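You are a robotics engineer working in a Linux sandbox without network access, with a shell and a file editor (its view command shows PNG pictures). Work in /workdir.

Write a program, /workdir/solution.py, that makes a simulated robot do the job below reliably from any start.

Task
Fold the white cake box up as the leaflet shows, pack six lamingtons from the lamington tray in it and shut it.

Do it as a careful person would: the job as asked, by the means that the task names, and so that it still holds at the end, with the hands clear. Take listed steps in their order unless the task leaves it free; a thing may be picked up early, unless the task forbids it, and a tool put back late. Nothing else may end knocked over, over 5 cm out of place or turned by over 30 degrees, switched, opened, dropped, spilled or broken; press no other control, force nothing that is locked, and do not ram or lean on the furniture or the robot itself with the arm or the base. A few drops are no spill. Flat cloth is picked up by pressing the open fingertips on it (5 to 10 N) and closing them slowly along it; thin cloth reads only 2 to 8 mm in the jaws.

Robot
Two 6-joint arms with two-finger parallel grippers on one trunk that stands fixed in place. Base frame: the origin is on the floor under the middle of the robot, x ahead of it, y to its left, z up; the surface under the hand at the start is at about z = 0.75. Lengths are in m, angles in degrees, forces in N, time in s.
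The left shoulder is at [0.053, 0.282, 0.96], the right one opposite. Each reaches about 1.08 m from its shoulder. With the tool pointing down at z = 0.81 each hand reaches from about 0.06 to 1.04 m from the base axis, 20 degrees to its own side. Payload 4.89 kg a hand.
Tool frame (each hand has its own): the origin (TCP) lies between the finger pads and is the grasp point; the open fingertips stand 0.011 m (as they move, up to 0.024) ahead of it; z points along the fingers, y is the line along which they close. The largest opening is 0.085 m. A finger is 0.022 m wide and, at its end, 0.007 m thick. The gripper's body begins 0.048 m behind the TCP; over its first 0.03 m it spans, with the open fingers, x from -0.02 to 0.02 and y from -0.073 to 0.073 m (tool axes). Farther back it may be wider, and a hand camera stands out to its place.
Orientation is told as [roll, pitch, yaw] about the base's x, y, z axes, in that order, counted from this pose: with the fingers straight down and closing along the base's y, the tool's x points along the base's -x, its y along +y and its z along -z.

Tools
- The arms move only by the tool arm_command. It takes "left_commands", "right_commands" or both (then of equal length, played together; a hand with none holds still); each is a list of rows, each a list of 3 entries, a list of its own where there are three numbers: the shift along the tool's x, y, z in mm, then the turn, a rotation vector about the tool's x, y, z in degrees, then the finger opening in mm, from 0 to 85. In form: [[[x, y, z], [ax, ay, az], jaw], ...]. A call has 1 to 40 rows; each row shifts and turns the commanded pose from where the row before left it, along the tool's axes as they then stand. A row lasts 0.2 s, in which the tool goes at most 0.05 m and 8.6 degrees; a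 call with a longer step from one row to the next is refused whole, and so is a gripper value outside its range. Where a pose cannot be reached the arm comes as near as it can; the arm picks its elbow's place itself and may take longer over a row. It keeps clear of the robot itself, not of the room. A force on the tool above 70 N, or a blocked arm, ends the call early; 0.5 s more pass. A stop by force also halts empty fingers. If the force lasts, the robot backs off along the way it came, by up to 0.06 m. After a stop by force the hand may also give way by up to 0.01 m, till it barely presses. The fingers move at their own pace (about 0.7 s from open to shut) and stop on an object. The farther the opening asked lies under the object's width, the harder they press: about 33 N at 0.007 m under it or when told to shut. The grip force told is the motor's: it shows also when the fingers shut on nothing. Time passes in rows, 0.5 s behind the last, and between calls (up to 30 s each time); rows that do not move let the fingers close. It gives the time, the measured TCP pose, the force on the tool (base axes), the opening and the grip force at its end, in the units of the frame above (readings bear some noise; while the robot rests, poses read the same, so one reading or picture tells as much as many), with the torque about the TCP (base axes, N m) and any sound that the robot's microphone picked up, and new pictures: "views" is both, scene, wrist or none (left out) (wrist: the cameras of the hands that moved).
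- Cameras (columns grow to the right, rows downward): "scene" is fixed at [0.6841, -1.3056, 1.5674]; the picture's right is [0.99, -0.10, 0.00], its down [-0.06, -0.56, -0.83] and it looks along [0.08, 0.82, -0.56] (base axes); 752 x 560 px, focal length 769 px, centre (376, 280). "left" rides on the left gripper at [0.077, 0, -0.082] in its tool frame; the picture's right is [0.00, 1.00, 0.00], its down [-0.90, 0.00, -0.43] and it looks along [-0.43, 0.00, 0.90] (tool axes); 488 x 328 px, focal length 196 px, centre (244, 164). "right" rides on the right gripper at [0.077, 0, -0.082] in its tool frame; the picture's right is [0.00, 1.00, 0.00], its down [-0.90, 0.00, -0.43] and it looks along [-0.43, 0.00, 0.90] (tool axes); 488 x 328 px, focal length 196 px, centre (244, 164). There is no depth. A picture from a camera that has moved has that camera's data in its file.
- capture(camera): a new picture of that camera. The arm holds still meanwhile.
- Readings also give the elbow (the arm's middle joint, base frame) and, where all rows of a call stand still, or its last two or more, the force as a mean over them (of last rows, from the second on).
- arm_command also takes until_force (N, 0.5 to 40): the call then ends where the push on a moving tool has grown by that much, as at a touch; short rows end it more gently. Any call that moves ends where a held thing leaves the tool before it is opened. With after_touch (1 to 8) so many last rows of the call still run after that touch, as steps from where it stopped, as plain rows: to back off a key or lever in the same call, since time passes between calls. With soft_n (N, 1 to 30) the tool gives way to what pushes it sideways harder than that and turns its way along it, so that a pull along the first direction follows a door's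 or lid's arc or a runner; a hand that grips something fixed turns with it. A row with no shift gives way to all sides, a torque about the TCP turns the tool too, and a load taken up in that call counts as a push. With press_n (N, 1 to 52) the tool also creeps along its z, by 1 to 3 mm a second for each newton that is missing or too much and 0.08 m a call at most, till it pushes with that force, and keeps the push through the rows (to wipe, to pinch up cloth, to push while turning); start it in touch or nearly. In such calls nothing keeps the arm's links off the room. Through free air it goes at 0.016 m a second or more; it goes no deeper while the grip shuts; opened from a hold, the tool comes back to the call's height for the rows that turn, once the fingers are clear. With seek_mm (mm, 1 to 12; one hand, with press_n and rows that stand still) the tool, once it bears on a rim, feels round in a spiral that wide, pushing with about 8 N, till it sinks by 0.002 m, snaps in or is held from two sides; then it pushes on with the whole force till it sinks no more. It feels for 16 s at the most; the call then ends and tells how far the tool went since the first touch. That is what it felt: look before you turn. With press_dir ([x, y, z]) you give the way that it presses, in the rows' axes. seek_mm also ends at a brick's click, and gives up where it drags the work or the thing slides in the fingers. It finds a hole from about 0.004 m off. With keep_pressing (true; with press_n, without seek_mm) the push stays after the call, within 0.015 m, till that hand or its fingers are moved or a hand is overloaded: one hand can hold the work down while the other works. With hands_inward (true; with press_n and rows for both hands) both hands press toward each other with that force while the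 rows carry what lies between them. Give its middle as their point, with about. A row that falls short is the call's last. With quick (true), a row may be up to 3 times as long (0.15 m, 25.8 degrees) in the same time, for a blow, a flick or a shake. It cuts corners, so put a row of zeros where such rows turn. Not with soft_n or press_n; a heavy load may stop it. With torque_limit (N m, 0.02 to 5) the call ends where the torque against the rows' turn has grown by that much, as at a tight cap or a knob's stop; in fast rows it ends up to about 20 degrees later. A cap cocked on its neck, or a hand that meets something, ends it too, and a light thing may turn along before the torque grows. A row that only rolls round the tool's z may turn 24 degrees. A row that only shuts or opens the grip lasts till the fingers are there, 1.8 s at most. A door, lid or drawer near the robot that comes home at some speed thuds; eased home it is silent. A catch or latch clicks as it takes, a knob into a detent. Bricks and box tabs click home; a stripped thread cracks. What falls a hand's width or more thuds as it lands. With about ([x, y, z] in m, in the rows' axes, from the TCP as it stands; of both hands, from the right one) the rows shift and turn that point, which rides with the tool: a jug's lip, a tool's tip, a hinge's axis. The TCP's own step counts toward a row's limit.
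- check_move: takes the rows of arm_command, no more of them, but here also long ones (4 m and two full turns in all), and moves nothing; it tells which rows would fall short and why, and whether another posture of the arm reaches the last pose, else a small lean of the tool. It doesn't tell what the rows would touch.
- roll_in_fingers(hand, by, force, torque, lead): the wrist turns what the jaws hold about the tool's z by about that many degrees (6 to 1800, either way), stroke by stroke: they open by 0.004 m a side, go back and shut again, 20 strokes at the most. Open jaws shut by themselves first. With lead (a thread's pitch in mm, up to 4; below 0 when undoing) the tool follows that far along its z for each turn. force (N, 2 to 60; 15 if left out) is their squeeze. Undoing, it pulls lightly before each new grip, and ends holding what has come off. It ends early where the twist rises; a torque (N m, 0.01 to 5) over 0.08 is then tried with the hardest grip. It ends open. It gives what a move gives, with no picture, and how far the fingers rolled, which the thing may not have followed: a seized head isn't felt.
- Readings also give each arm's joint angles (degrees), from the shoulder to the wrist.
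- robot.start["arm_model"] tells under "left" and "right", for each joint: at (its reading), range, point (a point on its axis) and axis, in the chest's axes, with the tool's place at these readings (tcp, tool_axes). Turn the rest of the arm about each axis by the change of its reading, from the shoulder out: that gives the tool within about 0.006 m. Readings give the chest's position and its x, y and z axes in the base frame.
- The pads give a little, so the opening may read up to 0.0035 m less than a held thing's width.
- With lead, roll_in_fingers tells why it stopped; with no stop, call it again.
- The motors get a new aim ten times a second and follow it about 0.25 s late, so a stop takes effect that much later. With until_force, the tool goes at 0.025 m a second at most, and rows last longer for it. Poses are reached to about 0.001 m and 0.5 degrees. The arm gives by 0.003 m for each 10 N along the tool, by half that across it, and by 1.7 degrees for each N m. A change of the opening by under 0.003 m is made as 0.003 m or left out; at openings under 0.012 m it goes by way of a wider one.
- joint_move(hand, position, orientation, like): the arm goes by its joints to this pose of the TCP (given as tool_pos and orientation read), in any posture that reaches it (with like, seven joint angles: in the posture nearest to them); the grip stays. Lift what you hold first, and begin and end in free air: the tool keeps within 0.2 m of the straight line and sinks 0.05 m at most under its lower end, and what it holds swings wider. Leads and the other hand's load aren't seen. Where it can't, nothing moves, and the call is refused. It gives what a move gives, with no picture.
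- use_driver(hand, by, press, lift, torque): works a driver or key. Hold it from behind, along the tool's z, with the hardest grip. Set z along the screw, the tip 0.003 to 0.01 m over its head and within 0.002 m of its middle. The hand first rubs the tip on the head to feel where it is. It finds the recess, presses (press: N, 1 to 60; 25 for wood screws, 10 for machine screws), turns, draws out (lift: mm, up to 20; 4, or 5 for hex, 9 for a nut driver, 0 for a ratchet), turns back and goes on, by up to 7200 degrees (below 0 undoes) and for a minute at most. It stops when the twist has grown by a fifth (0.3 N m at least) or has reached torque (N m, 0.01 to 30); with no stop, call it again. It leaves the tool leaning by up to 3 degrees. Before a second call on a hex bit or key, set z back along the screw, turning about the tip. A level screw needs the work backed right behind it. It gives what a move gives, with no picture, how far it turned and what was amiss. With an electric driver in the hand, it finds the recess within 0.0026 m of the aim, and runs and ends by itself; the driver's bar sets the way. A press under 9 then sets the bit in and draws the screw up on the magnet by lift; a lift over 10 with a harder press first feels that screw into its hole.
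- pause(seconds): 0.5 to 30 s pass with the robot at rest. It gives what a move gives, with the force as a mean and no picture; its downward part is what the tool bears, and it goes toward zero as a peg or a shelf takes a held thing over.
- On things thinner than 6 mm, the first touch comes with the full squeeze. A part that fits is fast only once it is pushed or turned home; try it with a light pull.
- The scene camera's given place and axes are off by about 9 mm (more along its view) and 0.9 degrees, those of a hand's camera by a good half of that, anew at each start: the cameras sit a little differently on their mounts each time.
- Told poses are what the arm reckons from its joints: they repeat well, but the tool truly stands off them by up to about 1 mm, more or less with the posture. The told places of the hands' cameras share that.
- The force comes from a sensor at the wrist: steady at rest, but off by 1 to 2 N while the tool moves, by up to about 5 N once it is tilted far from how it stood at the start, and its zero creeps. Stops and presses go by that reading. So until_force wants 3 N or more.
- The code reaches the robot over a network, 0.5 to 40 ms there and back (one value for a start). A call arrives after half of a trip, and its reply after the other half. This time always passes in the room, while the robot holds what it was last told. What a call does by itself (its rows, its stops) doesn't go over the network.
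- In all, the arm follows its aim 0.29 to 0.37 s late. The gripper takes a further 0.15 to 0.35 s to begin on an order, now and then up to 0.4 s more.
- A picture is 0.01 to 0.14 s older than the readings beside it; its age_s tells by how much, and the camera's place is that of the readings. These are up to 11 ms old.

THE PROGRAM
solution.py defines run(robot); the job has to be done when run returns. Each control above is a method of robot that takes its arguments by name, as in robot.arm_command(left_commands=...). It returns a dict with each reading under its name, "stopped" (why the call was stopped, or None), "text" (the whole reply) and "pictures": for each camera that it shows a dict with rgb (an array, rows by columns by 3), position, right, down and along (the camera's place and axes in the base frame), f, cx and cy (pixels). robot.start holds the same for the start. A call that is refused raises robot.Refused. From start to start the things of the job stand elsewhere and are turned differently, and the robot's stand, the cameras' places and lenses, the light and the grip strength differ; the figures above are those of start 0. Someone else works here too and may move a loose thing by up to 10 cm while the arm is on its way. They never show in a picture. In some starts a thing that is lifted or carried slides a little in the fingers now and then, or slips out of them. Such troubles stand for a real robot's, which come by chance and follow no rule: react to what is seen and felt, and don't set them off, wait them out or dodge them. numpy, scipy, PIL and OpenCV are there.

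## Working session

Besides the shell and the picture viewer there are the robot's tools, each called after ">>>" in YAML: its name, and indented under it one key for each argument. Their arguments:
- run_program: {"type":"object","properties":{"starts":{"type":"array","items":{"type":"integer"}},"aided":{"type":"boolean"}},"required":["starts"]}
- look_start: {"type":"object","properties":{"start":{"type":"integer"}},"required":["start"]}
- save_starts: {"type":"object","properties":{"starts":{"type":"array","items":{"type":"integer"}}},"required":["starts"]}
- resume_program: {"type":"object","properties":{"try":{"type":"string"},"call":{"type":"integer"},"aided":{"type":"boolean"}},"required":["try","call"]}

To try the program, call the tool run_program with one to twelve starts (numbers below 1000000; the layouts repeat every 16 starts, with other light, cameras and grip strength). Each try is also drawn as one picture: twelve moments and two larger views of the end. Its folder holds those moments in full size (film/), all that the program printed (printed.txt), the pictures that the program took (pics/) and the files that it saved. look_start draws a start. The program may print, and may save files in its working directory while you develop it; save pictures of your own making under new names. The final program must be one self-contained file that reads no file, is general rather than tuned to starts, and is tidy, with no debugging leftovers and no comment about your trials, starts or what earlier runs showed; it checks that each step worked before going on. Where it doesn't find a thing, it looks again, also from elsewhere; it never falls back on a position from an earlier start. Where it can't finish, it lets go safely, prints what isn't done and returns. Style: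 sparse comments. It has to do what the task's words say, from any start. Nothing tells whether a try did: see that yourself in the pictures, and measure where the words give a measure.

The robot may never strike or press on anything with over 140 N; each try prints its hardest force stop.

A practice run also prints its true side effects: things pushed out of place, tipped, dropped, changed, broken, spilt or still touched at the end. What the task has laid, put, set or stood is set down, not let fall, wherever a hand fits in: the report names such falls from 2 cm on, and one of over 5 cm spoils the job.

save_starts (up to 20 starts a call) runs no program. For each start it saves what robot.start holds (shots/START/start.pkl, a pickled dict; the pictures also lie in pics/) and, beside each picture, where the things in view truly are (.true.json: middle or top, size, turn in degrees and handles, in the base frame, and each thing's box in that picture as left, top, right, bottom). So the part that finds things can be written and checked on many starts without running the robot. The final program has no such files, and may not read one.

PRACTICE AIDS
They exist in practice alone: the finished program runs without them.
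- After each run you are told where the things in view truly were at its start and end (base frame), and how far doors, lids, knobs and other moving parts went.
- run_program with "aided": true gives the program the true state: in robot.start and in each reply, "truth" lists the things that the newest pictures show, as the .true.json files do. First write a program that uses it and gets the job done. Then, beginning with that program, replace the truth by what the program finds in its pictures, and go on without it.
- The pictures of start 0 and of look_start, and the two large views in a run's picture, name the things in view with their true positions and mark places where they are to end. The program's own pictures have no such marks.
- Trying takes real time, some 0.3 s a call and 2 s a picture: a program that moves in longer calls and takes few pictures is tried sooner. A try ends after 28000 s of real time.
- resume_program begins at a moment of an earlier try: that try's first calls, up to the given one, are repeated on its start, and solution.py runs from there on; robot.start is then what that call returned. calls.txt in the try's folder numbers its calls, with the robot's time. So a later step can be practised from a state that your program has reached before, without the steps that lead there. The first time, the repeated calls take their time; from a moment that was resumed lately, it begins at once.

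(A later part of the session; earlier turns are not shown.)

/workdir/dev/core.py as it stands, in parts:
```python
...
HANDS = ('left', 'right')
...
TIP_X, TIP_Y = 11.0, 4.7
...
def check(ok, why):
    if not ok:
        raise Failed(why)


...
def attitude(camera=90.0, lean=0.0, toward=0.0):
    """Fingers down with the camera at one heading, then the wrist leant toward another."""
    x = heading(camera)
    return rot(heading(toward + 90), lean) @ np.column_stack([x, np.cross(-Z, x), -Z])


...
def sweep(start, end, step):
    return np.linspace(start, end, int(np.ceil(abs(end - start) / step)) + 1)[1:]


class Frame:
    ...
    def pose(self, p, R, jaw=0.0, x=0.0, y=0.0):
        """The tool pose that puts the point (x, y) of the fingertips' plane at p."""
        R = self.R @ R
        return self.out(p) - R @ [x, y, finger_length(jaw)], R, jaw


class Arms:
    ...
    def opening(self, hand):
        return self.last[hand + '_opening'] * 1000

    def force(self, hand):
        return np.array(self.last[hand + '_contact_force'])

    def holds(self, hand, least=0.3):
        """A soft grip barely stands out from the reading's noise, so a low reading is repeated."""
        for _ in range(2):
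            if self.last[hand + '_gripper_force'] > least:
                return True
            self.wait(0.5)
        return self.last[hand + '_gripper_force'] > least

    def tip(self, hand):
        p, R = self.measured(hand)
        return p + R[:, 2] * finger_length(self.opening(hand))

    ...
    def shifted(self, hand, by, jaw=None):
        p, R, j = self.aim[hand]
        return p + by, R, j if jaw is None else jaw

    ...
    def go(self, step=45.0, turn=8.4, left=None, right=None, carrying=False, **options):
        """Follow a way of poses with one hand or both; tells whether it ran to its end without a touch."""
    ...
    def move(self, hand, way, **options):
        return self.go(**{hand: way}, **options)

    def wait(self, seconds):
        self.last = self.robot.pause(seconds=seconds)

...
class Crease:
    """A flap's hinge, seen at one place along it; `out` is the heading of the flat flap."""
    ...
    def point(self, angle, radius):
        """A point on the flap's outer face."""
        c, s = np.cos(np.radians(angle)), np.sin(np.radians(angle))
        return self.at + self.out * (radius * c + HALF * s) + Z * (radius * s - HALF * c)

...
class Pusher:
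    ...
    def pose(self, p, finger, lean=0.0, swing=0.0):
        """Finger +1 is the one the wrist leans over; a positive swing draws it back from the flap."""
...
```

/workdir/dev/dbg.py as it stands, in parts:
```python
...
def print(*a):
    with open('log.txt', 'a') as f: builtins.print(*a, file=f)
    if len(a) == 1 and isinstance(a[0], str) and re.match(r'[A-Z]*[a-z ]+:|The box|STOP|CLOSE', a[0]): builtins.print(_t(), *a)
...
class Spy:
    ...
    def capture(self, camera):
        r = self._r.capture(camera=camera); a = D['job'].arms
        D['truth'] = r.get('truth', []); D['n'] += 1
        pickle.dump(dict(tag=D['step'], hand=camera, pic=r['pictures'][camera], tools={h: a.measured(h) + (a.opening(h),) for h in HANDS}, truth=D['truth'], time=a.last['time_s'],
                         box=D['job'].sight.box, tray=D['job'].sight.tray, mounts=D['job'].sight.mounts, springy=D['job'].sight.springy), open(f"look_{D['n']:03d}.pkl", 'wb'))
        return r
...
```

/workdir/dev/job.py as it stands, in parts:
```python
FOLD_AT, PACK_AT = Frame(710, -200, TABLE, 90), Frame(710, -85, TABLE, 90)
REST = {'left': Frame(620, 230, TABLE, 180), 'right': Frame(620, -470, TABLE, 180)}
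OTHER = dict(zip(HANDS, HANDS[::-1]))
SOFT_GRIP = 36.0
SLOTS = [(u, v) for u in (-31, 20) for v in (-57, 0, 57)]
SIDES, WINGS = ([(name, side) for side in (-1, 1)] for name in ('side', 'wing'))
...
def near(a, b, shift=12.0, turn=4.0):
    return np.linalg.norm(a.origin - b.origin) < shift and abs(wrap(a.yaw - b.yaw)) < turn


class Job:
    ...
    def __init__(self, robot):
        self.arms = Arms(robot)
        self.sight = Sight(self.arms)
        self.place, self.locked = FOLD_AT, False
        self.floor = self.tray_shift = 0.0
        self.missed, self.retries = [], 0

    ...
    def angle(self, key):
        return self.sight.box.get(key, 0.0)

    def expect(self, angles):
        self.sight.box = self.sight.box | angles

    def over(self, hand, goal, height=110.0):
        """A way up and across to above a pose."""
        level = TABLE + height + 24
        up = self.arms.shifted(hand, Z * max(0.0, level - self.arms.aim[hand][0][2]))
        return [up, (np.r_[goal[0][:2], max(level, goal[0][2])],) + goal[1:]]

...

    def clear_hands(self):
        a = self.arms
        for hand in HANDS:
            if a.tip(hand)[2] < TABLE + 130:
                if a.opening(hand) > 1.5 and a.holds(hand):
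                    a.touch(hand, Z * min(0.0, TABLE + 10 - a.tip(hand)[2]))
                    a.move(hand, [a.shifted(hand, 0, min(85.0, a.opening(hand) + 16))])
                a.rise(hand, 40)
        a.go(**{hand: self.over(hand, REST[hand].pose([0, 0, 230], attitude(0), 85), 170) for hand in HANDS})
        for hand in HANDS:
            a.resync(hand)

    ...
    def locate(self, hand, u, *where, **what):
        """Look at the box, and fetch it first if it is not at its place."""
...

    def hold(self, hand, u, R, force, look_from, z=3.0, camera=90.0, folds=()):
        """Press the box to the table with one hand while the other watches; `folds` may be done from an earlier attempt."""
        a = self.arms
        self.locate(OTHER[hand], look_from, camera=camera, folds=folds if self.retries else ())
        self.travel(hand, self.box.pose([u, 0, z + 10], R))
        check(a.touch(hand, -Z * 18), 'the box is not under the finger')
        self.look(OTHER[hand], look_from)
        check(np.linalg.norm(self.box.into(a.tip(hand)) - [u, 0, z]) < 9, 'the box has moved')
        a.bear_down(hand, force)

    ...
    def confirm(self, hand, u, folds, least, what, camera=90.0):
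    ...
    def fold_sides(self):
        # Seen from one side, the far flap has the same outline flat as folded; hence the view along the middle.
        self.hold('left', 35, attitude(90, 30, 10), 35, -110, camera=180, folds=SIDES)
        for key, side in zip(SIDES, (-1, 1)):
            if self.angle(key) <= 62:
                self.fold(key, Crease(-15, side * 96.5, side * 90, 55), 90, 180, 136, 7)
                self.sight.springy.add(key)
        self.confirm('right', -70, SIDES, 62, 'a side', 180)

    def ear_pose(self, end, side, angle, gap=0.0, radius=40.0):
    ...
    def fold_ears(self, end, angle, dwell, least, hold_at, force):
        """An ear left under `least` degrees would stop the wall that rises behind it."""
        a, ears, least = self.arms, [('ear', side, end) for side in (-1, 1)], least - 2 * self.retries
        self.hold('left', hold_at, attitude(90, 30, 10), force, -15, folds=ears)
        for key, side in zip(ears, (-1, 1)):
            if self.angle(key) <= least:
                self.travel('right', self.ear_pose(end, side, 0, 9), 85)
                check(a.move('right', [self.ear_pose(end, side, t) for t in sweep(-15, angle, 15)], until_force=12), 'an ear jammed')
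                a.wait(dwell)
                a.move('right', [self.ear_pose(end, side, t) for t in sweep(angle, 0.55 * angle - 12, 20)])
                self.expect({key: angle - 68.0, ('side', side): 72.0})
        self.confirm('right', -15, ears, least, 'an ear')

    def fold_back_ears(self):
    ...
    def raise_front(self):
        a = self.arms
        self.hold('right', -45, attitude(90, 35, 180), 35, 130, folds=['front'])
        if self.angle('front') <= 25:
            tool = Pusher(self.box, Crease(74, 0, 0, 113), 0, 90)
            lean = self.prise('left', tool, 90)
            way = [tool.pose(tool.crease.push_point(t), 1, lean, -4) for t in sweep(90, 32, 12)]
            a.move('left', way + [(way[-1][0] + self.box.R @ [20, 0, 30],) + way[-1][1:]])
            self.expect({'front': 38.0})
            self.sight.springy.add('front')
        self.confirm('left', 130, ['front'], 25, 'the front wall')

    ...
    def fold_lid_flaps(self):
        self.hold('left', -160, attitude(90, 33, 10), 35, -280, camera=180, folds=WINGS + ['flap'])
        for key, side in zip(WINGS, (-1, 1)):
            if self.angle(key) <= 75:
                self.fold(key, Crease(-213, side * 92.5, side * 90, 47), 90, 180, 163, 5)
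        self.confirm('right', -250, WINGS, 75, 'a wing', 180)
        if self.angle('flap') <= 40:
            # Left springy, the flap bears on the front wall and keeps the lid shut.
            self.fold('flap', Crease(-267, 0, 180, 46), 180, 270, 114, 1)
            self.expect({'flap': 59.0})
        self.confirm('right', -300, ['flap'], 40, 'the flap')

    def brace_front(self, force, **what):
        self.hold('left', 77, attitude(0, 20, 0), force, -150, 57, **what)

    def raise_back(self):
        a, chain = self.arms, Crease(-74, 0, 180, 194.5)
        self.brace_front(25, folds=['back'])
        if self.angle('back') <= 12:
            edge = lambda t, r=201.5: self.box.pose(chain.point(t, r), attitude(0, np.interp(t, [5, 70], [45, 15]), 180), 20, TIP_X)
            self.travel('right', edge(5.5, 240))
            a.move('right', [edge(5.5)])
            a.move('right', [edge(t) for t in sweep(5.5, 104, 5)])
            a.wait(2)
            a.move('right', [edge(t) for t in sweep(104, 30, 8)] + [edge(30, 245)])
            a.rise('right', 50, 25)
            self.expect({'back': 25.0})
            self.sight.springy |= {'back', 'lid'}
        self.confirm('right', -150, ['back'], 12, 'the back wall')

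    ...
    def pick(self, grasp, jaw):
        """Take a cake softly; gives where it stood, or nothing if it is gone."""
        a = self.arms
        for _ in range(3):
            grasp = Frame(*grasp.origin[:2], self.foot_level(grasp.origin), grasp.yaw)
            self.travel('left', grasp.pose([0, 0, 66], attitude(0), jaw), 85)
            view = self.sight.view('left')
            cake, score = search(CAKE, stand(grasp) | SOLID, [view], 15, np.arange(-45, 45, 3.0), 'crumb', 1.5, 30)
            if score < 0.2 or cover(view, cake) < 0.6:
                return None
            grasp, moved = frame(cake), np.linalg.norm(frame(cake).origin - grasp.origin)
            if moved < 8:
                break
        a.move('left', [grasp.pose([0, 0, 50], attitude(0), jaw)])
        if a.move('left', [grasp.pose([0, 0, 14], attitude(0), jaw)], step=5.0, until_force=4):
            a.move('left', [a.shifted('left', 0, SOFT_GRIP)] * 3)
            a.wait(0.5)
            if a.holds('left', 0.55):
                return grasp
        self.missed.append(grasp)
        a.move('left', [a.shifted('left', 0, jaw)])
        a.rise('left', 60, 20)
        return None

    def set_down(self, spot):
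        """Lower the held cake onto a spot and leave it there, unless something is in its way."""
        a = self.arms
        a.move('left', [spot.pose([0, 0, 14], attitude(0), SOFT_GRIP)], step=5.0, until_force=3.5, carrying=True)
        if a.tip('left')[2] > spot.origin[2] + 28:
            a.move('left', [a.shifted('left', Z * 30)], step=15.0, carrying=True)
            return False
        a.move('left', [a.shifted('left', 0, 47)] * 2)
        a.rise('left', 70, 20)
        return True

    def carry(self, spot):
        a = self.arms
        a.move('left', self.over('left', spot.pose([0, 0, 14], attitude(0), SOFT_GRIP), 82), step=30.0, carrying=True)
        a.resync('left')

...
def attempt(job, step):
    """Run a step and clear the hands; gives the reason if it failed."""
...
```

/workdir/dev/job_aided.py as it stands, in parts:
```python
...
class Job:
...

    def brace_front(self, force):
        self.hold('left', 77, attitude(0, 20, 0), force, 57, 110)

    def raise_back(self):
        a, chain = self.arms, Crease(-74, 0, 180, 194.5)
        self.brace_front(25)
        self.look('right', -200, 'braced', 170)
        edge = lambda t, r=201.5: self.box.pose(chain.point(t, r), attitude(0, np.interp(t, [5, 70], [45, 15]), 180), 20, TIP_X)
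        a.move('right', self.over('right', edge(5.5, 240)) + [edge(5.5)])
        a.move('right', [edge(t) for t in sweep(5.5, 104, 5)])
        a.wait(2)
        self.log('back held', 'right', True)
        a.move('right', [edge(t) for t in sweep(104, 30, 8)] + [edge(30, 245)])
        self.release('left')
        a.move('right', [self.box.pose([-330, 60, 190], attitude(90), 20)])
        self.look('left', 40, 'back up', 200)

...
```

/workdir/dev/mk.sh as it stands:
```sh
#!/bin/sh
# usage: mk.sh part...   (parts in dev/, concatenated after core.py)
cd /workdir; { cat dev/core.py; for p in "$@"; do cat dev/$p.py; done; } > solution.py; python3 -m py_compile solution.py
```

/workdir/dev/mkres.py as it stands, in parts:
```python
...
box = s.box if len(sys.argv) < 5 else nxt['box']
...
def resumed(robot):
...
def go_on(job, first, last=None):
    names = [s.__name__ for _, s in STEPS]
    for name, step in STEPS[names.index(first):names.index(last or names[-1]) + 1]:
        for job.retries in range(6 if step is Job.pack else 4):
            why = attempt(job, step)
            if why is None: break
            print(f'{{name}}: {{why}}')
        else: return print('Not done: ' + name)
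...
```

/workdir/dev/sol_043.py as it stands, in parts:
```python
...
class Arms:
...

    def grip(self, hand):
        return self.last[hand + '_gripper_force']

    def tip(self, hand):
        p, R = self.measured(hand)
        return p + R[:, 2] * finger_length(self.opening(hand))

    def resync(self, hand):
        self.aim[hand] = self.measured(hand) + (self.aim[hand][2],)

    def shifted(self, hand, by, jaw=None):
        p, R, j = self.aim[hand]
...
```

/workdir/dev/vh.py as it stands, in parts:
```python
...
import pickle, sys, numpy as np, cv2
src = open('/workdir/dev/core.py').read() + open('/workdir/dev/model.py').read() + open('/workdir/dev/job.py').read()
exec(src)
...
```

View /workdir/runs/065_start30/film.png

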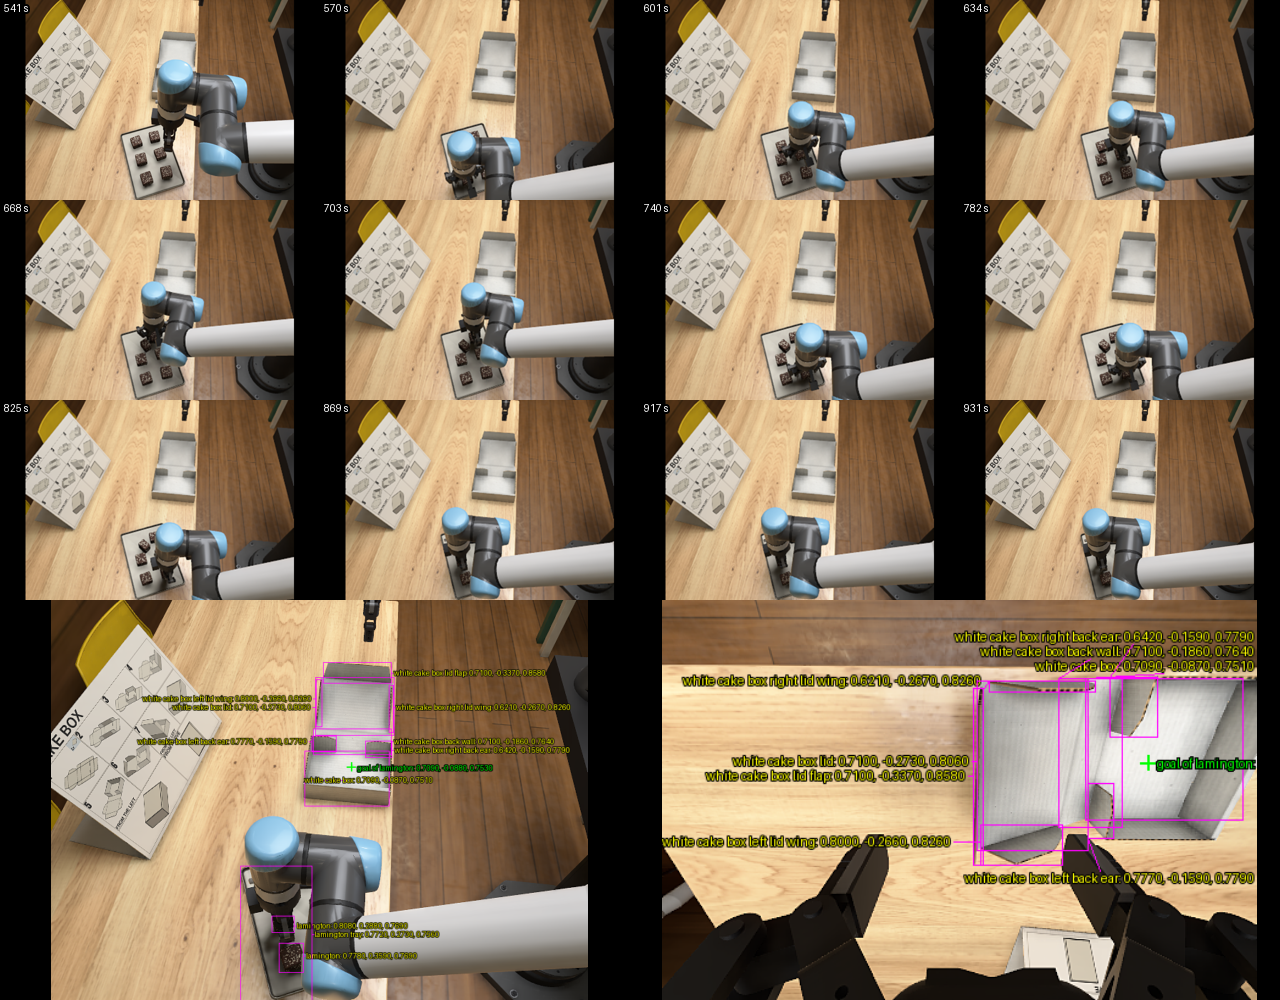

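```bash
cd /workdir
ls runs/065_start30/pics | head -30; ls runs/065_start30/film; grep -l "NONE" runs/*/log.txt; grep -h -A3 "NONE" runs/*/log.txt | cut -c1-140
```

```text
325_left.json
325_left.png
336_left.json
336_left.png
360_left.json
360_left.png
384_left.json
384_left.png
400_left.json
400_left.png
428_left.json
428_left.png
513_left.json
513_left.png
532_left.json
532_left.png
00_541s.png
01_570s.png
02_601s.png
03_634s.png
04_668s.png
05_703s.png
06_740s.png
07_782s.png
08_825s.png
09_869s.png
10_917s.png
11_931s.png
runs/050_start12/log.txt
runs/050_start8/log.txt
runs/054_start8/log.txt
runs/057_start17/log.txt
runs/058_start30/log.txt
  823s pick #84 [839.6 210.3 754. ] 95 j60 -> NONE
826s #85 l box 709 -85 89.6 sh0.84 err[ 0.4 -0.1 -0.4] back=20 lid=5
  840s pick #87 [756.2 215.2 754. ] 90 j60 -> [ 0.  -1.5  0. ] 0 grip 2.2 j36.7
844s #88 r box 703 -89 89.4 sh0.53 err[-6.3 -3.6 -0.6] back=30 lid=-5
--
  610s pick #58 [839.5 321.7 754. ] 90 j60 -> NONE
613s #59 l box 708 -87 90.4 sh0.72 err[-0.7 -0.5  0.4] back=19 lid=8/-1
  627s pick #61 [810.1 260.2 754. ] 95 j60 -> [0. 0. 0.] -9 grip 3.6 j37.2
631s #62 r box 705 -84 91.2 sh0.71 err[-3.6  1.7  1.2] back=20/26 lid=7
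--
  733s pick #68 [843.2 397.2 754. ] 80 j60 -> NONE
737s #69 l box 707 -86 91.2 sh0.72 err[-1.1 -0.1  0.2] back=23 lid=2
  750s pick #71 [759.4 368.5 754. ] 80 j60 -> [0.  1.5 0. ] 6 grip 2.5 j37.2
755s #72 r box 707 -85 91.2 sh0.81 err[-1.   0.8  0.2] back=23 lid=3
--
  682s pick #62 [806.3 205.2 754. ] 90 j60 -> NONE
685s #63 l box 708 -87 90.5 sh0.60 err[-1.3 -2.4  0.5] back=22 lid=5
  698s pick #65 [770.6 117.9 754. ] 95 j60 -> [1.5 0.  0. ] 0 grip 2.5 j36.1
700s #66 r box 708 -86 90.3 sh0.83 err[-0.7 -0.8  0.3] back=22 lid=3
--
  554s pick #45 [767.1 188.7 754. ] 110 j60 -> NONE
556s #46 l box 708 -87 90.0 sh0.90 err[-0.5  0.4  0. ] back=27 lid=-1
  568s pick #48 [737.9 258.4 754. ] 115 j60 -> [0. 0. 0.] 6 grip 1.7 j36.7
572s #49 r box 709 -86 90.1 sh0.80 err[0.5 1.  0.1] back=25/26 lid=0
```

```bash
cd /workdir && python3 - <<'E'
import cv2, numpy as np, glob
fs=['01_570s','02_601s','03_634s','04_668s','05_703s','06_740s','07_782s','08_825s']
ims=[cv2.resize(cv2.imread(f'runs/065_start30/film/{f}.png')[330:560,290:520],None,fx=1.4,fy=1.4) for f in fs]
top=np.vstack([np.hstack(ims[:4]),np.hstack(ims[4:])])
p=[cv2.imread(f'runs/065_start30/pics/{n}_left.png') for n in (325,360,400,428)]
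p=np.vstack([np.hstack(p[:2]),np.hstack(p[2:])]); p=cv2.resize(p,(top.shape[1],int(p.shape[0]*top.shape[1]/p.shape[1])))
cv2.imwrite('dev/o.png',np.vstack([top,p]))
E
```

```text
(no output)
```

View /workdir/dev/o.png

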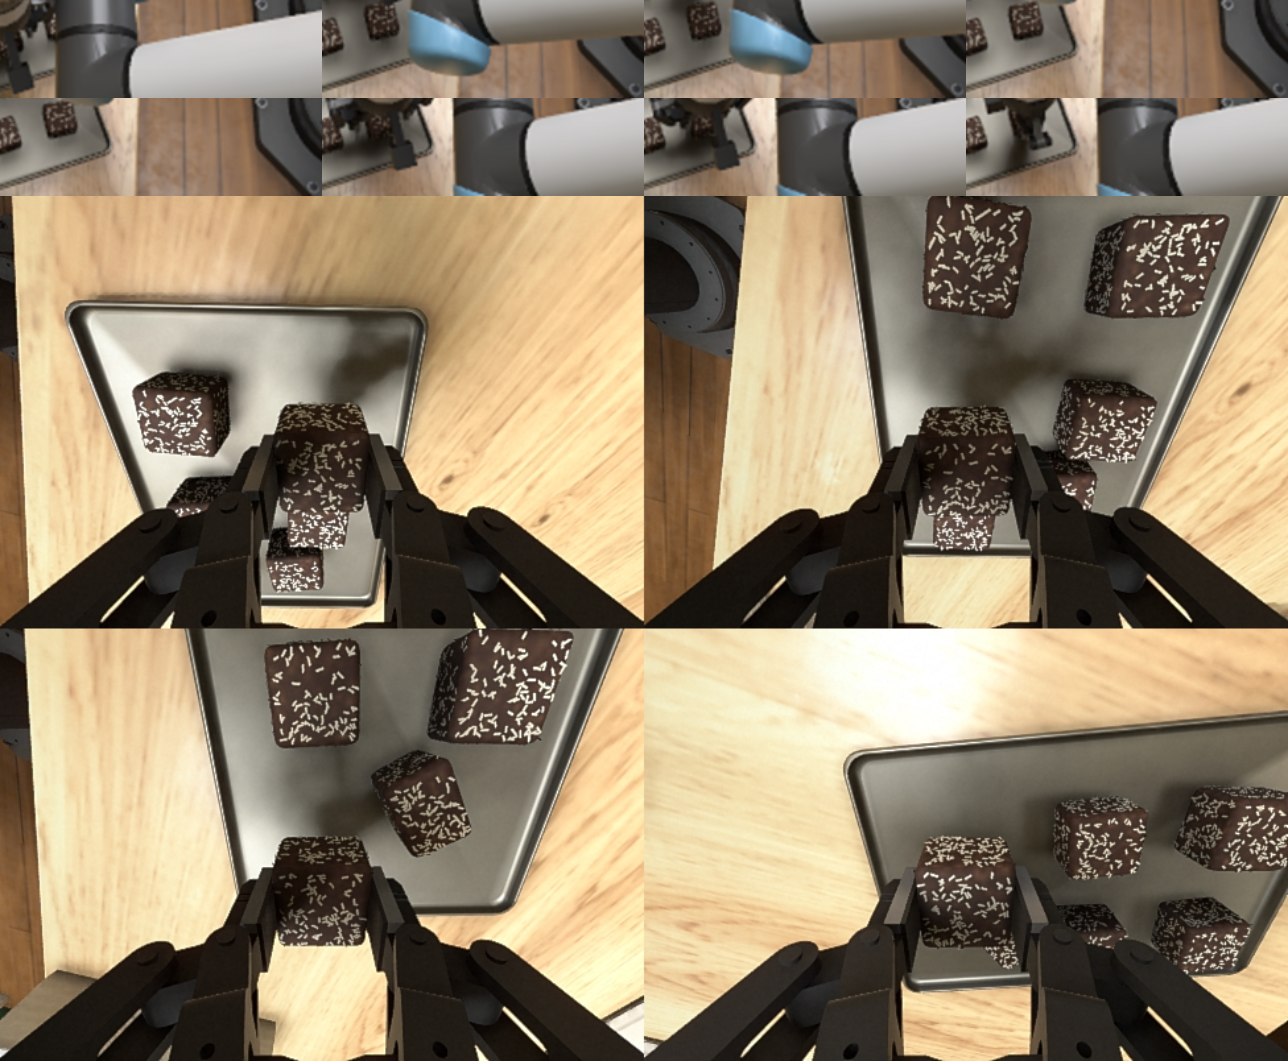

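```bash
cd /workdir && sed -n '/== fold_lid_flaps/,/== pack/p' runs/058_start13/log.txt; grep -h "flap=" runs/05[478]*/log.txt | grep -v "back=" | awk '{print $NF}' | tr '\n' ' '; echo; for d in runs/05[478]*; do sed -n '/== raise_back/,/== pack/p' $d/log.txt | grep -o "back=[0-9/]*" | tr '\n' ' '; done; awk '$2>464 && $2<500' runs/058_start13/calls.txt | tr '\n' ';'; ls runs/058_start13/film; cat dev/mkres.py
```

```text
== fold_lid_flaps
354s #30 r box 710 -192 93.9 sh0.89 err[-1.3 -1.4 -0.1]
359s #31 r box 711 -191 93.7 sh0.78 err[ 0.5  0.3 -0.3]
372s #32 r box 709 -84 90.1 sh0.78 err[-0.6  0.2  0.1]
378s #33 r box 708 -85 90.4 sh0.92 err[-1.9 -1.1  0.4]
386s #34 r box 709 -85 90.2 sh0.99 err[-1.3 -1.2  0.2]
  395s feel_table -0.3
  418s feel_table -0.4
438s #35 r box 710 -86 90.2 sh0.93 err[-1.2 -1.1  0.2] w-=96/95 w+=96/94
  444s feel_table -0.5
458s #36 r box 710 -86 90.3 sh0.88 err[-0.8 -0.5  0.3] flap=60/60
== raise_back
466s #37 r box 710 -85 90.0 sh0.71 err[-0.1  0.1 -0. ]
472s #38 r box 710 -85 89.9 sh0.70 err[ 0.1  0.2 -0.1]
495s #39 r box 711 -85 89.9 sh0.74 err[ 0.7 -0.3 -0.1] back=9 lid=1
497s #40 r box 709 -85 90.5 sh0.82 err[-0.7 -0.3  0.5] back=10 lid=-1
raising the back wall: the back wall did not stay folded
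== raise_back
505s #41 r box 709 -86 90.5 sh0.76 err[-1.1 -0.   0.5] back=10/11 lid=-1/-2
511s #42 r box 709 -86 90.5 sh0.77 err[-1.1  0.1  0.5] back=10 lid=-1
535s #43 r box 710 -86 90.6 sh0.80 err[-1.4  0.4  0.6] back=26 lid=3
== pack
flap=1/0 flap=58/58 flap=2/0 flap=60/60 flap=0/0 flap=59/59 flap=4/0 flap=59/60 flap=2/0 flap=60/59 flap=2/0 flap=60/60 flap=0/0 flap=60/60 flap=1/0 flap=60/60 flap=2/0 flap=59/59 flap=3/0 flap=60/60 flap=4/0 flap=60/59 flap=-1/0 flap=59/59 flap=3/0 flap=61/60 flap=60/60 flap=61/60 flap=59/59 flap=59/59 
back= back=24 back=0/ back=25 back= back=24 back= back=24 back=0/ back=26 back= back=23 back= back=23 back=0/ back=26 back= back=25 back=0/ back=24 back= back=24 back= back=22 back=0/ back=25 back=9 back=10 back=10/11 back=10 back=26 back=24 back=23 back=24 215 464.1 s arm_command;216 466.3 s arm_command;217 466.3 s capture;218 469.7 s arm_command;219 471.6 s arm_command;220 471.6 s capture;221 472.9 s arm_command;222 477.4 s arm_command;223 480.2 s arm_command;224 481.0 s arm_command;225 485.6 s arm_command;226 488.1 s pause;227 491.0 s arm_command;228 492.0 s arm_command;229 495.4 s arm_command;230 495.4 s capture;231 497.1 s arm_command;232 497.1 s capture;233 498.9 s arm_command;00_0s.png
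01_18s.png
02_54s.png
03_85s.png
04_136s.png
05_173s.png
06_245s.png
07_306s.png
08_432s.png
09_540s.png
10_703s.png
11_768s.png
"""mkres.py RUN LOOK part [nodbg]: builds solution.py whose resumed(robot) gives a Job in the state after that look"""
import sys, subprocess
exec(open('/workdir/dev/vh.py').read())
run_, n, part = sys.argv[1], int(sys.argv[2]), sys.argv[3]
d = load(run_, n); s = sight(d)
try: nxt = load(run_, n + 1)
except Exception: nxt = d
s.find_box(d['hand'], d['view'])
box = s.box if len(sys.argv) < 5 else nxt['box']
f = lambda D: {k: float(v) for k, v in D.items()}
locked = d['tag'] in ('fold_lid_flaps', 'raise_back', 'pack', 'shut', 'return_tray')
open('/workdir/dev/_state.py', 'w').write(f'''

def resumed(robot):
    job = Job(robot); s = job.sight
    s.box, s.tray, s.springy = {f(box)}, {f(d['tray'])}, {d['springy'] or 'set()'}
    s.mounts = {{h: np.array(m) for h, m in { {h: m.tolist() for h, m in d['mounts'].items()} }.items()}}
    job.floor = -0.4
    if {locked}: job.place, job.locked = PACK_AT, True
    return job


def go_on(job, first, last=None):
    names = [s.__name__ for _, s in STEPS]
    for name, step in STEPS[names.index(first):names.index(last or names[-1]) + 1]:
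        for job.retries in range(6 if step is Job.pack else 4):
            why = attempt(job, step)
            if why is None: break
            print(f'{{name}}: {{why}}')
        else: return print('Not done: ' + name)
''')
subprocess.run(['/workdir/dev/mk.sh', 'model', 'job', 'dbg', '_state', part], check=True)
```

```bash
cd /workdir && cat > dev/x1.py <<'E'

def run(robot):
    job = resumed(robot); a = job.arms; chain = Crease(-74, 0, 180, 194.5)
    edge = lambda t, r=201.5: job.box.pose(chain.point(t, r), attitude(0, np.interp(t, [5, 70], [45, 15]), 180), 20, TIP_X)
    a.aim['right'] = a.aim['right'][:2] + (20.0,)
    ts = sweep(5.5, 104, 5)
    for k in range(0, 20, 2):
        a.move('right', [edge(t) for t in ts[k:k + 2]])
        T = {t['name'][15:]: t['now'] for c in ('scene',) for t in robot.capture(camera=c)['truth'] if 'now' in t}
        builtins.print(f'{ts[k + 1]:.0f}', [T.get(n) for n in ('back wall', 'lid', 'lid flap')], job.box.R.T @ a.force('right'))
E
python3 dev/mkres.py 058_start13 38 x1
```

```text
(no output)
```

>>> resume_program:
  try: "058_start13"
  call: 224
  aided: true

```text
start 13: the program ran to its end; ended at 491 s after 20 calls; force stops 0; side effects: cake box front is still touched; cake box roll is still touched; cake box flap is still touched; picture: runs/066_start13/film.png
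truly, at the start (base frame, m): white cake box middle [0.707, -0.164, 0.751], turned -173.0 degrees; lamington middle [0.832, 0.226, 0.769], turned 67.0 degrees; white cake box inside top [0.708, -0.165, 0.753], turned -173.0 degrees; lamington middle [0.687, 0.274, 0.769], turned 69.0 degrees; lamington middle [0.76, 0.25, 0.769], turned 76.0 degrees; lamington middle [0.663, 0.202, 0.769], turned 78.0 degrees; lamington middle [0.808, 0.154, 0.769], turned 75.0 degrees; lamington middle [0.735, 0.178, 0.769], turned 70.0 degrees; white cake box right side middle [0.584, -0.178, 0.751], turned to 0.0 degrees (shut 90.0, open 0.0); white cake box right front ear middle [0.573, -0.079, 0.751], turned to -0.0 degrees (shut 90.0, open 0.0); white cake box right back ear middle [0.596, -0.277, 0.751], turned to 0.0 degrees (shut 90.0, open 0.0); lamington tray middle [0.748, 0.214, 0.756], turned 72.0 degrees; white cake box front wall middle [0.696, -0.063, 0.751], turned to -0.0 degrees (shut 90.0, open 0.0); white cake box back wall middle [0.719, -0.265, 0.751], turned to -0.0 degrees (shut 90.0, open 0.0); white cake box right lid wing middle [0.619, -0.377, 0.751], turned to 0.0 degrees (shut 90.0, open 0.0); white cake box wall top middle [0.692, -0.032, 0.751], turned to -0.0 degrees (shut 90.0, open 0.0)
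truly, at the end (base frame, m): white cake box middle [0.71, -0.085, 0.751], turned -180.0 degrees; lamington middle [0.832, 0.226, 0.769], turned 67.0 degrees; white cake box inside top [0.71, -0.087, 0.753], turned -180.0 degrees; lamington middle [0.687, 0.274, 0.769], turned 69.0 degrees; lamington middle [0.76, 0.25, 0.769], turned 76.0 degrees; lamington middle [0.663, 0.202, 0.769], turned 78.0 degrees; lamington middle [0.808, 0.154, 0.769], turned 75.0 degrees; lamington middle [0.735, 0.178, 0.769], turned 70.0 degrees; white cake box wall top middle [0.71, -0.015, 0.807], turned to 86.3 degrees (shut 90.0, open 0.0); white cake box lid flap middle [0.71, -0.135, 0.941], turned to 93.3 degrees (shut 90.0, open 0.0); white cake box front wall middle [0.71, -0.011, 0.779], turned to 90.4 degrees (shut 90.0, open 0.0); white cake box inner wall middle [0.71, -0.018, 0.78], turned to 93.0 degrees (shut 90.0, open 0.0); white cake box left front ear middle [0.778, -0.014, 0.779], turned to 90.5 degrees (shut 90.0, open 0.0); white cake box lid middle [0.71, -0.162, 0.875], turned to 12.5 degrees (shut 90.0, open 0.0); white cake box left lid wing middle [0.8, -0.141, 0.877], turned to 95.0 degrees (shut 90.0, open 0.0); white cake box right lid wing middle [0.62, -0.142, 0.877], turned to 94.5 degrees (shut 90.0, open 0.0)
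truly, parts that move: white cake box right side turns from 90 (shut) to 0 (open) degrees: 0 at the start, 0 to 134.2 on the way, 89.8 at the end; white cake box right front ear turns from 90 (shut) to 0 (open) degrees: -0 at the start, -0.2 to 150.6 on the way, 90 at the end; white cake box right back ear turns from 90 (shut) to 0 (open) degrees: 0 at the start, -0.1 to 153.6 on the way, 87.2 at the end; white cake box front wall turns from 90 (shut) to 0 (open) degrees: -0 at the start, -0.8 to 90.5 on the way, 90.4 at the end; white cake box back wall turns from 90 (shut) to 0 (open) degrees: -0 at the start, -0.1 to 0.2 on the way, -0 at the end; white cake box right lid wing turns from 90 (shut) to 0 (open) degrees: 0 at the start, 0 to 161.4 on the way, 94.5 at the end; white cake box wall top turns from 90 (shut) to 0 (open) degrees: -0 at the start, -0 to 97.1 on the way, 86.3 at the end; white cake box lid flap turns from 90 (shut) to 0 (open) degrees: 0 at the start, 0 to 112.8 on the way, 93.3 at the end
15 [None, 5.1, 71.1] [0.  0.  4.1]
25 [None, 10.2, 70.9] [-0.6 -0.4  2.8]
35 [None, 13.6, 71.7] [ 0.1 -0.4  3. ]
45 [None, 13.9, 74.1] [-0.6  1.3  2.9]
55 [None, 13.6, 76.6] [-0.8  0.9  2.8]
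65 [None, 13.3, 79.4] [-0.7  0.7  2.5]
74 [None, 13.1, 81.9] [-0.6  0.9  2.7]
84 [None, 12.8, 83.3] [0.2 1.1 2.5]
94 [None, 12.4, 84.3] [-0.5 -1.   3.6]
104 [None, 12.5, 93.3] [0.5 1.6 3.7]
```

```bash
cd /workdir
cat > dev/x1.py <<'E'

def run(robot):
    job = resumed(robot); a = job.arms; chain = Crease(-74, 0, 180, 194.5)
    edge = lambda t, r=None: job.box.pose(chain.point(t, r or np.interp(t, [30, 50, 60, 70], [201.5, 201.5, 201.5, 201.5])), attitude(0, 45, 180), 20, TIP_X)
    a.aim['right'] = a.aim['right'][:2] + (20.0,)
    ts = sweep(5.5, 104, 5)
    for k in range(0, 20, 2):
        a.move('right', [edge(t) for t in ts[k:k + 2]])
        T = {t['name'][15:]: t for c in ('scene',) for t in robot.capture(camera=c)['truth'] if 'now' in t}
        builtins.print(f'{ts[k + 1]:.0f}', [T[n]['now'] for n in ('lid', 'lid flap')], T['lid']['centre'][1:], job.box.R.T @ a.force('right'))
E
python3 dev/mkres.py 058_start13 38 x1
```

```text
(no output)
```

>>> resume_program:
  try: "058_start13"
  call: 224
  aided: true

```text
start 13: the program ran to its end; ended at 491 s after 20 calls; force stops 0; side effects: cake box front is still touched; cake box roll is still touched; cake box flap is still touched; picture: runs/067_start13/film.png
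truly, at the start (base frame, m): white cake box middle [0.707, -0.164, 0.751], turned -173.0 degrees; lamington middle [0.832, 0.226, 0.769], turned 67.0 degrees; white cake box inside top [0.708, -0.165, 0.753], turned -173.0 degrees; lamington middle [0.687, 0.274, 0.769], turned 69.0 degrees; lamington middle [0.76, 0.25, 0.769], turned 76.0 degrees; lamington middle [0.663, 0.202, 0.769], turned 78.0 degrees; lamington middle [0.808, 0.154, 0.769], turned 75.0 degrees; lamington middle [0.735, 0.178, 0.769], turned 70.0 degrees; white cake box right side middle [0.584, -0.178, 0.751], turned to 0.0 degrees (shut 90.0, open 0.0); white cake box right front ear middle [0.573, -0.079, 0.751], turned to -0.0 degrees (shut 90.0, open 0.0); white cake box right back ear middle [0.596, -0.277, 0.751], turned to 0.0 degrees (shut 90.0, open 0.0); lamington tray middle [0.748, 0.214, 0.756], turned 72.0 degrees; white cake box front wall middle [0.696, -0.063, 0.751], turned to -0.0 degrees (shut 90.0, open 0.0); white cake box back wall middle [0.719, -0.265, 0.751], turned to -0.0 degrees (shut 90.0, open 0.0); white cake box right lid wing middle [0.619, -0.377, 0.751], turned to 0.0 degrees (shut 90.0, open 0.0); white cake box wall top middle [0.692, -0.032, 0.751], turned to -0.0 degrees (shut 90.0, open 0.0)
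truly, at the end (base frame, m): white cake box middle [0.71, -0.085, 0.751], turned -180.0 degrees; lamington middle [0.832, 0.226, 0.769], turned 67.0 degrees; lamington middle [0.687, 0.274, 0.769], turned 69.0 degrees; lamington middle [0.76, 0.25, 0.769], turned 76.0 degrees; lamington middle [0.663, 0.202, 0.769], turned 78.0 degrees; lamington middle [0.808, 0.154, 0.769], turned 75.0 degrees; lamington middle [0.735, 0.178, 0.769], turned 70.0 degrees; white cake box wall top middle [0.71, -0.015, 0.807], turned to 86.3 degrees (shut 90.0, open 0.0); white cake box lid flap middle [0.71, -0.133, 0.93], turned to 72.8 degrees (shut 90.0, open 0.0); white cake box front wall middle [0.71, -0.011, 0.779], turned to 90.4 degrees (shut 90.0, open 0.0); white cake box inner wall middle [0.71, -0.018, 0.78], turned to 93.0 degrees (shut 90.0, open 0.0); white cake box lid middle [0.71, -0.174, 0.863], turned to 51.0 degrees (shut 90.0, open 0.0); white cake box left lid wing middle [0.8, -0.153, 0.861], turned to 95.0 degrees (shut 90.0, open 0.0); white cake box left side middle [0.807, -0.085, 0.779], turned to 89.1 degrees (shut 90.0, open 0.0); white cake box right side middle [0.614, -0.085, 0.779], turned to 89.8 degrees (shut 90.0, open 0.0); white cake box left back ear middle [0.778, -0.157, 0.779], turned to 86.8 degrees (shut 90.0, open 0.0)
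truly, parts that move: white cake box right side turns from 90 (shut) to 0 (open) degrees: 0 at the start, 0 to 89.8 on the way, 89.8 at the end; white cake box right front ear turns from 90 (shut) to 0 (open) degrees: -0 at the start, -0 to -0 on the way, -0 at the end; white cake box right back ear turns from 90 (shut) to 0 (open) degrees: 0 at the start, 0 to 0 on the way, 0 at the end; white cake box front wall turns from 90 (shut) to 0 (open) degrees: -0 at the start, -0 to 90.4 on the way, 90.4 at the end; white cake box back wall turns from 90 (shut) to 0 (open) degrees: -0 at the start, -0 to -0 on the way, -0 at the end; white cake box right lid wing turns from 90 (shut) to 0 (open) degrees: 0 at the start, 0 to 94.5 on the way, 94.4 at the end; white cake box wall top turns from 90 (shut) to 0 (open) degrees: -0 at the start, -0 to 86.3 on the way, 86.3 at the end; white cake box lid flap turns from 90 (shut) to 0 (open) degrees: 72.7 at the start, 71.5 to 80.2 on the way, 72.8 at the end
15 [5.4, 72.4] [-0.282, 0.77] [0.6 0.  4.3]
25 [9.9, 71.5] [-0.277, 0.788] [0.1 0.  3.7]
35 [13.4, 72.4] [-0.271, 0.804] [ 0.  -0.3  4.2]
45 [13.9, 75.5] [-0.262, 0.82] [ 0.3 -0.5  4.5]
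55 [13.7, 78.4] [-0.25, 0.835] [ 0.1 -0.5  4.8]
65 [14.6, 78.8] [-0.235, 0.849] [-1.   0.5  6.5]
74 [23.7, 80.2] [-0.218, 0.858] [-0.6  1.2  6.9]
84 [36.3, 77.0] [-0.201, 0.862] [0.6 0.4 5.7]
94 [44.2, 73.2] [-0.185, 0.864] [1.  0.3 5.4]
104 [51.0, 72.8] [-0.174, 0.863] [ 1.1 -0.1  5.3]
```

```bash
cd /workdir && python3 - <<'E'
p='dev/job.py'; s=open(p).read()
def rep(a,b):
    global s
    assert s.count(a)==1,(s.count(a),a)
    s=s.replace(a,b)
rep("SOFT_GRIP = 36.0","SOFT_GRIPS = 37.2, 36.6, 36.0")
rep("self.place, self.locked = FOLD_AT, False\n","self.place, self.locked, self.laden = FOLD_AT, False, False\n")
rep('''    def clear_hands(self):
        a = self.arms
        for hand in HANDS:
            if a.tip(hand)[2] < TABLE + 130:
                if a.opening(hand) > 1.5 and a.holds(hand):
''','''    def clear_hands(self, hands=HANDS):
        """Set down and let go of whatever is held, and draw back."""
        a = self.arms
        for hand in hands:
            if a.tip(hand)[2] < TABLE + 130:
                if a.opening(hand) > 1.5 and a.grip(hand) > 1 or self.laden and hand == 'left':
''')
rep('''        a.go(**{hand: self.over(hand, REST[hand].pose([0, 0, 230], attitude(0), 85), 170) for hand in HANDS})
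        for hand in HANDS:
''','''        self.laden = False
        a.go(**{hand: self.over(hand, REST[hand].pose([0, 0, 230], attitude(0), 85), 170) for hand in hands})
        for hand in hands:
''')
rep('''    def hold(self, hand, u, R, force, look_from, z=3.0, camera=90.0, folds=()):
        """Press the box to the table with one hand while the other watches; `folds` may be done from an earlier attempt."""
        a = self.arms
        self.locate(OTHER[hand], look_from, camera=camera, folds=folds if self.retries else ())
''','''    def hold(self, hand, u, R, force, look_from, z=3.0):
        """Press the box to the table with one hand while the other watches."""
        a = self.arms
        self.locate(OTHER[hand], look_from)
''')
rep('''        # Seen from one side, the far flap has the same outline flat as folded; hence the view along the middle.
        self.hold('left', 35, attitude(90, 30, 10), 35, -110, camera=180, folds=SIDES)
''','''        self.hold('left', 35, attitude(90, 30, 10), 35, -110)
''')
rep('''        self.confirm('right', -70, SIDES, 62, 'a side', 180)
''','''        # Seen from one side, the far flap has the same outline flat as folded; hence the view along the middle.
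        self.confirm('right', -70, SIDES, 62, 'a side', 180)
''')
rep("force, -15, folds=ears)","force, hold_at - 155)")
rep("        self.confirm('right', -15, ears, least, 'an ear')\n","        self.clear_hands(['left'])\n        self.confirm('right', -15, ears, least, 'an ear')\n")
rep("35, 130, folds=['front'])","35, 130)")
rep("35, -280, camera=180, folds=WINGS + ['flap'])","35, -280)")
rep('''    def brace_front(self, force, **what):
        self.hold('left', 77, attitude(0, 20, 0), force, -150, 57, **what)
''','''    def brace_front(self, force):
        self.hold('left', 77, attitude(0, 20, 0), force, -150, 57)
''')
rep('''        self.brace_front(25, folds=['back'])
        if self.angle('back') <= 12:
            edge = lambda t, r=201.5: self.box.pose(chain.point(t, r), attitude(0, np.interp(t, [5, 70], [45, 15]), 180), 20, TIP_X)
''','''        self.brace_front(25)
        if self.angle('back') <= 16:
            # A flat lid can be caught only under its flap, a slightly raised one under its end.
            reach, top = (201.5, 104) if self.angle('back') < 8 else (184, 90)
            edge = lambda t, r=reach: self.box.pose(chain.point(t, r), attitude(0, np.interp(t, [5, 70], [45, 15]), 180), 20, TIP_X)
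''')
rep("sweep(5.5, 104, 5)","sweep(5.5, top, 5)")
rep("sweep(104, 30, 8)","sweep(top, 30, 8)")
rep("['back'], 12, 'the back wall')","['back'], 16, 'the back wall')")
rep('''            a.move('left', [a.shifted('left', 0, SOFT_GRIP)] * 3)
            a.wait(0.5)
            if a.holds('left', 0.55):
                return grasp
''','''            misses = sum(near(grasp, missed, 20, 360) for missed in self.missed)
            a.move('left', [a.shifted('left', 0, SOFT_GRIPS[min(misses, 2)])] * 3)
            a.wait(0.5)
            self.laden = a.holds('left')
            if self.laden:
                return grasp
''')
rep('''    def set_down(self, spot):''','''    def holding_at(self, spot):
        return spot.pose([0, 0, 14], attitude(0), self.arms.aim['left'][2])

    def set_down(self, spot):''')
rep("a.move('left', [spot.pose([0, 0, 14], attitude(0), SOFT_GRIP)], step=5.0","a.move('left', [self.holding_at(spot)], step=5.0")
rep("self.over('left', spot.pose([0, 0, 14], attitude(0), SOFT_GRIP), 82)","self.over('left', self.holding_at(spot), 82)")
rep('''        a.move('left', [a.shifted('left', 0, 47)] * 2)
''','''        a.move('left', [a.shifted('left', 0, 47)] * 2)
        self.laden = False
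''')
open(p,'w').write(s)
p='dev/core.py'; s=open(p).read()
rep('''    def holds(self, hand, least=0.3):
        """A soft grip barely stands out from the reading's noise, so a low reading is repeated."""
        for _ in range(2):
            if self.last[hand + '_gripper_force'] > least:
                return True
            self.wait(0.5)
        return self.last[hand + '_gripper_force'] > least
''','''    def grip(self, hand):
        return self.last[hand + '_gripper_force']

    def holds(self, hand):
        """A soft grip barely stands out from the reading's noise, so a low reading is repeated."""
        for _ in range(4):
            if self.grip(hand) > 0.35:
                return True
            self.wait(0.5)
        return False
''')
open(p,'w').write(s)
E
cat > dev/x1.py <<'E'

def run(robot):
    job = resumed(robot); job.expect({'back': 10.0, 'lid': -1.0})
    go_on(job, 'raise_back')
E
python3 dev/mkres.py 058_start13 40 x1
```

```text
(no output)
```

>>> resume_program:
  try: "058_start13"
  call: 235
  aided: true

```text
start 13: the program ran to its end; ended at 757 s after 140 calls; force stops 0; side effects: none; picture: runs/068_start13/film.png
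truly, at the start (base frame, m): white cake box middle [0.707, -0.164, 0.751], turned -173.0 degrees; lamington middle [0.832, 0.226, 0.769], turned 67.0 degrees; white cake box inside top [0.708, -0.165, 0.753], turned -173.0 degrees; lamington middle [0.687, 0.274, 0.769], turned 69.0 degrees; lamington middle [0.76, 0.25, 0.769], turned 76.0 degrees; lamington middle [0.663, 0.202, 0.769], turned 78.0 degrees; lamington middle [0.808, 0.154, 0.769], turned 75.0 degrees; lamington middle [0.735, 0.178, 0.769], turned 70.0 degrees; white cake box right side middle [0.584, -0.178, 0.751], turned to 0.0 degrees (shut 90.0, open 0.0); white cake box right front ear middle [0.573, -0.079, 0.751], turned to -0.0 degrees (shut 90.0, open 0.0); white cake box right back ear middle [0.596, -0.277, 0.751], turned to 0.0 degrees (shut 90.0, open 0.0); lamington tray middle [0.748, 0.214, 0.756], turned 72.0 degrees; white cake box front wall middle [0.696, -0.063, 0.751], turned to -0.0 degrees (shut 90.0, open 0.0); white cake box back wall middle [0.719, -0.265, 0.751], turned to -0.0 degrees (shut 90.0, open 0.0); white cake box right lid wing middle [0.619, -0.377, 0.751], turned to 0.0 degrees (shut 90.0, open 0.0); white cake box wall top middle [0.692, -0.032, 0.751], turned to -0.0 degrees (shut 90.0, open 0.0)
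truly, at the end (base frame, m): white cake box middle [0.709, -0.084, 0.751], turned -180.0 degrees; lamington middle [0.766, -0.115, 0.768], turned 0.0 degrees; white cake box inside top [0.709, -0.086, 0.753], turned -180.0 degrees; lamington middle [0.709, -0.116, 0.768], turned 1.0 degrees; lamington middle [0.651, -0.114, 0.768], turned 91.0 degrees; lamington middle [0.765, -0.063, 0.768], turned 0.0 degrees; lamington middle [0.708, -0.066, 0.768], turned 91.0 degrees; lamington middle [0.65, -0.064, 0.768], turned 0.0 degrees; lamington tray middle [0.748, 0.214, 0.756], turned 72.0 degrees; white cake box wall top middle [0.708, -0.013, 0.807], turned to 86.4 degrees (shut 90.0, open 0.0); white cake box front wall middle [0.708, -0.01, 0.779], turned to 89.5 degrees (shut 90.0, open 0.0); white cake box inner wall middle [0.708, -0.017, 0.78], turned to 92.9 degrees (shut 90.0, open 0.0); white cake box lid flap middle [0.708, -0.02, 0.783], turned to 89.3 degrees (shut 90.0, open 0.0); white cake box right lid wing middle [0.618, -0.087, 0.785], turned to 94.4 degrees (shut 90.0, open 0.0); white cake box right side middle [0.612, -0.085, 0.779], turned to 89.5 degrees (shut 90.0, open 0.0); white cake box lid middle [0.709, -0.089, 0.806], turned to 90.8 degrees (shut 90.0, open 0.0)
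truly, parts that move: white cake box right side turns from 90 (shut) to 0 (open) degrees: 0 at the start, 0 to 89.8 on the way, 89.5 at the end; white cake box right front ear turns from 90 (shut) to 0 (open) degrees: -0 at the start, -0 to 90 on the way, 89.6 at the end; white cake box right back ear turns from 90 (shut) to 0 (open) degrees: 0 at the start, 0 to 89.7 on the way, 89.7 at the end; white cake box front wall turns from 90 (shut) to 0 (open) degrees: -0 at the start, -0 to 90.4 on the way, 89.5 at the end; white cake box back wall turns from 90 (shut) to 0 (open) degrees: -0 at the start, -0 to 90.4 on the way, 89.5 at the end; white cake box right lid wing turns from 90 (shut) to 0 (open) degrees: 0 at the start, 0 to 94.5 on the way, 94.4 at the end; white cake box wall top turns from 90 (shut) to 0 (open) degrees: -0 at the start, -0 to 86.4 on the way, 86.4 at the end; white cake box lid flap turns from 90 (shut) to 0 (open) degrees: 72.7 at the start, 59.6 to 103.5 on the way, 89.3 at the end
```

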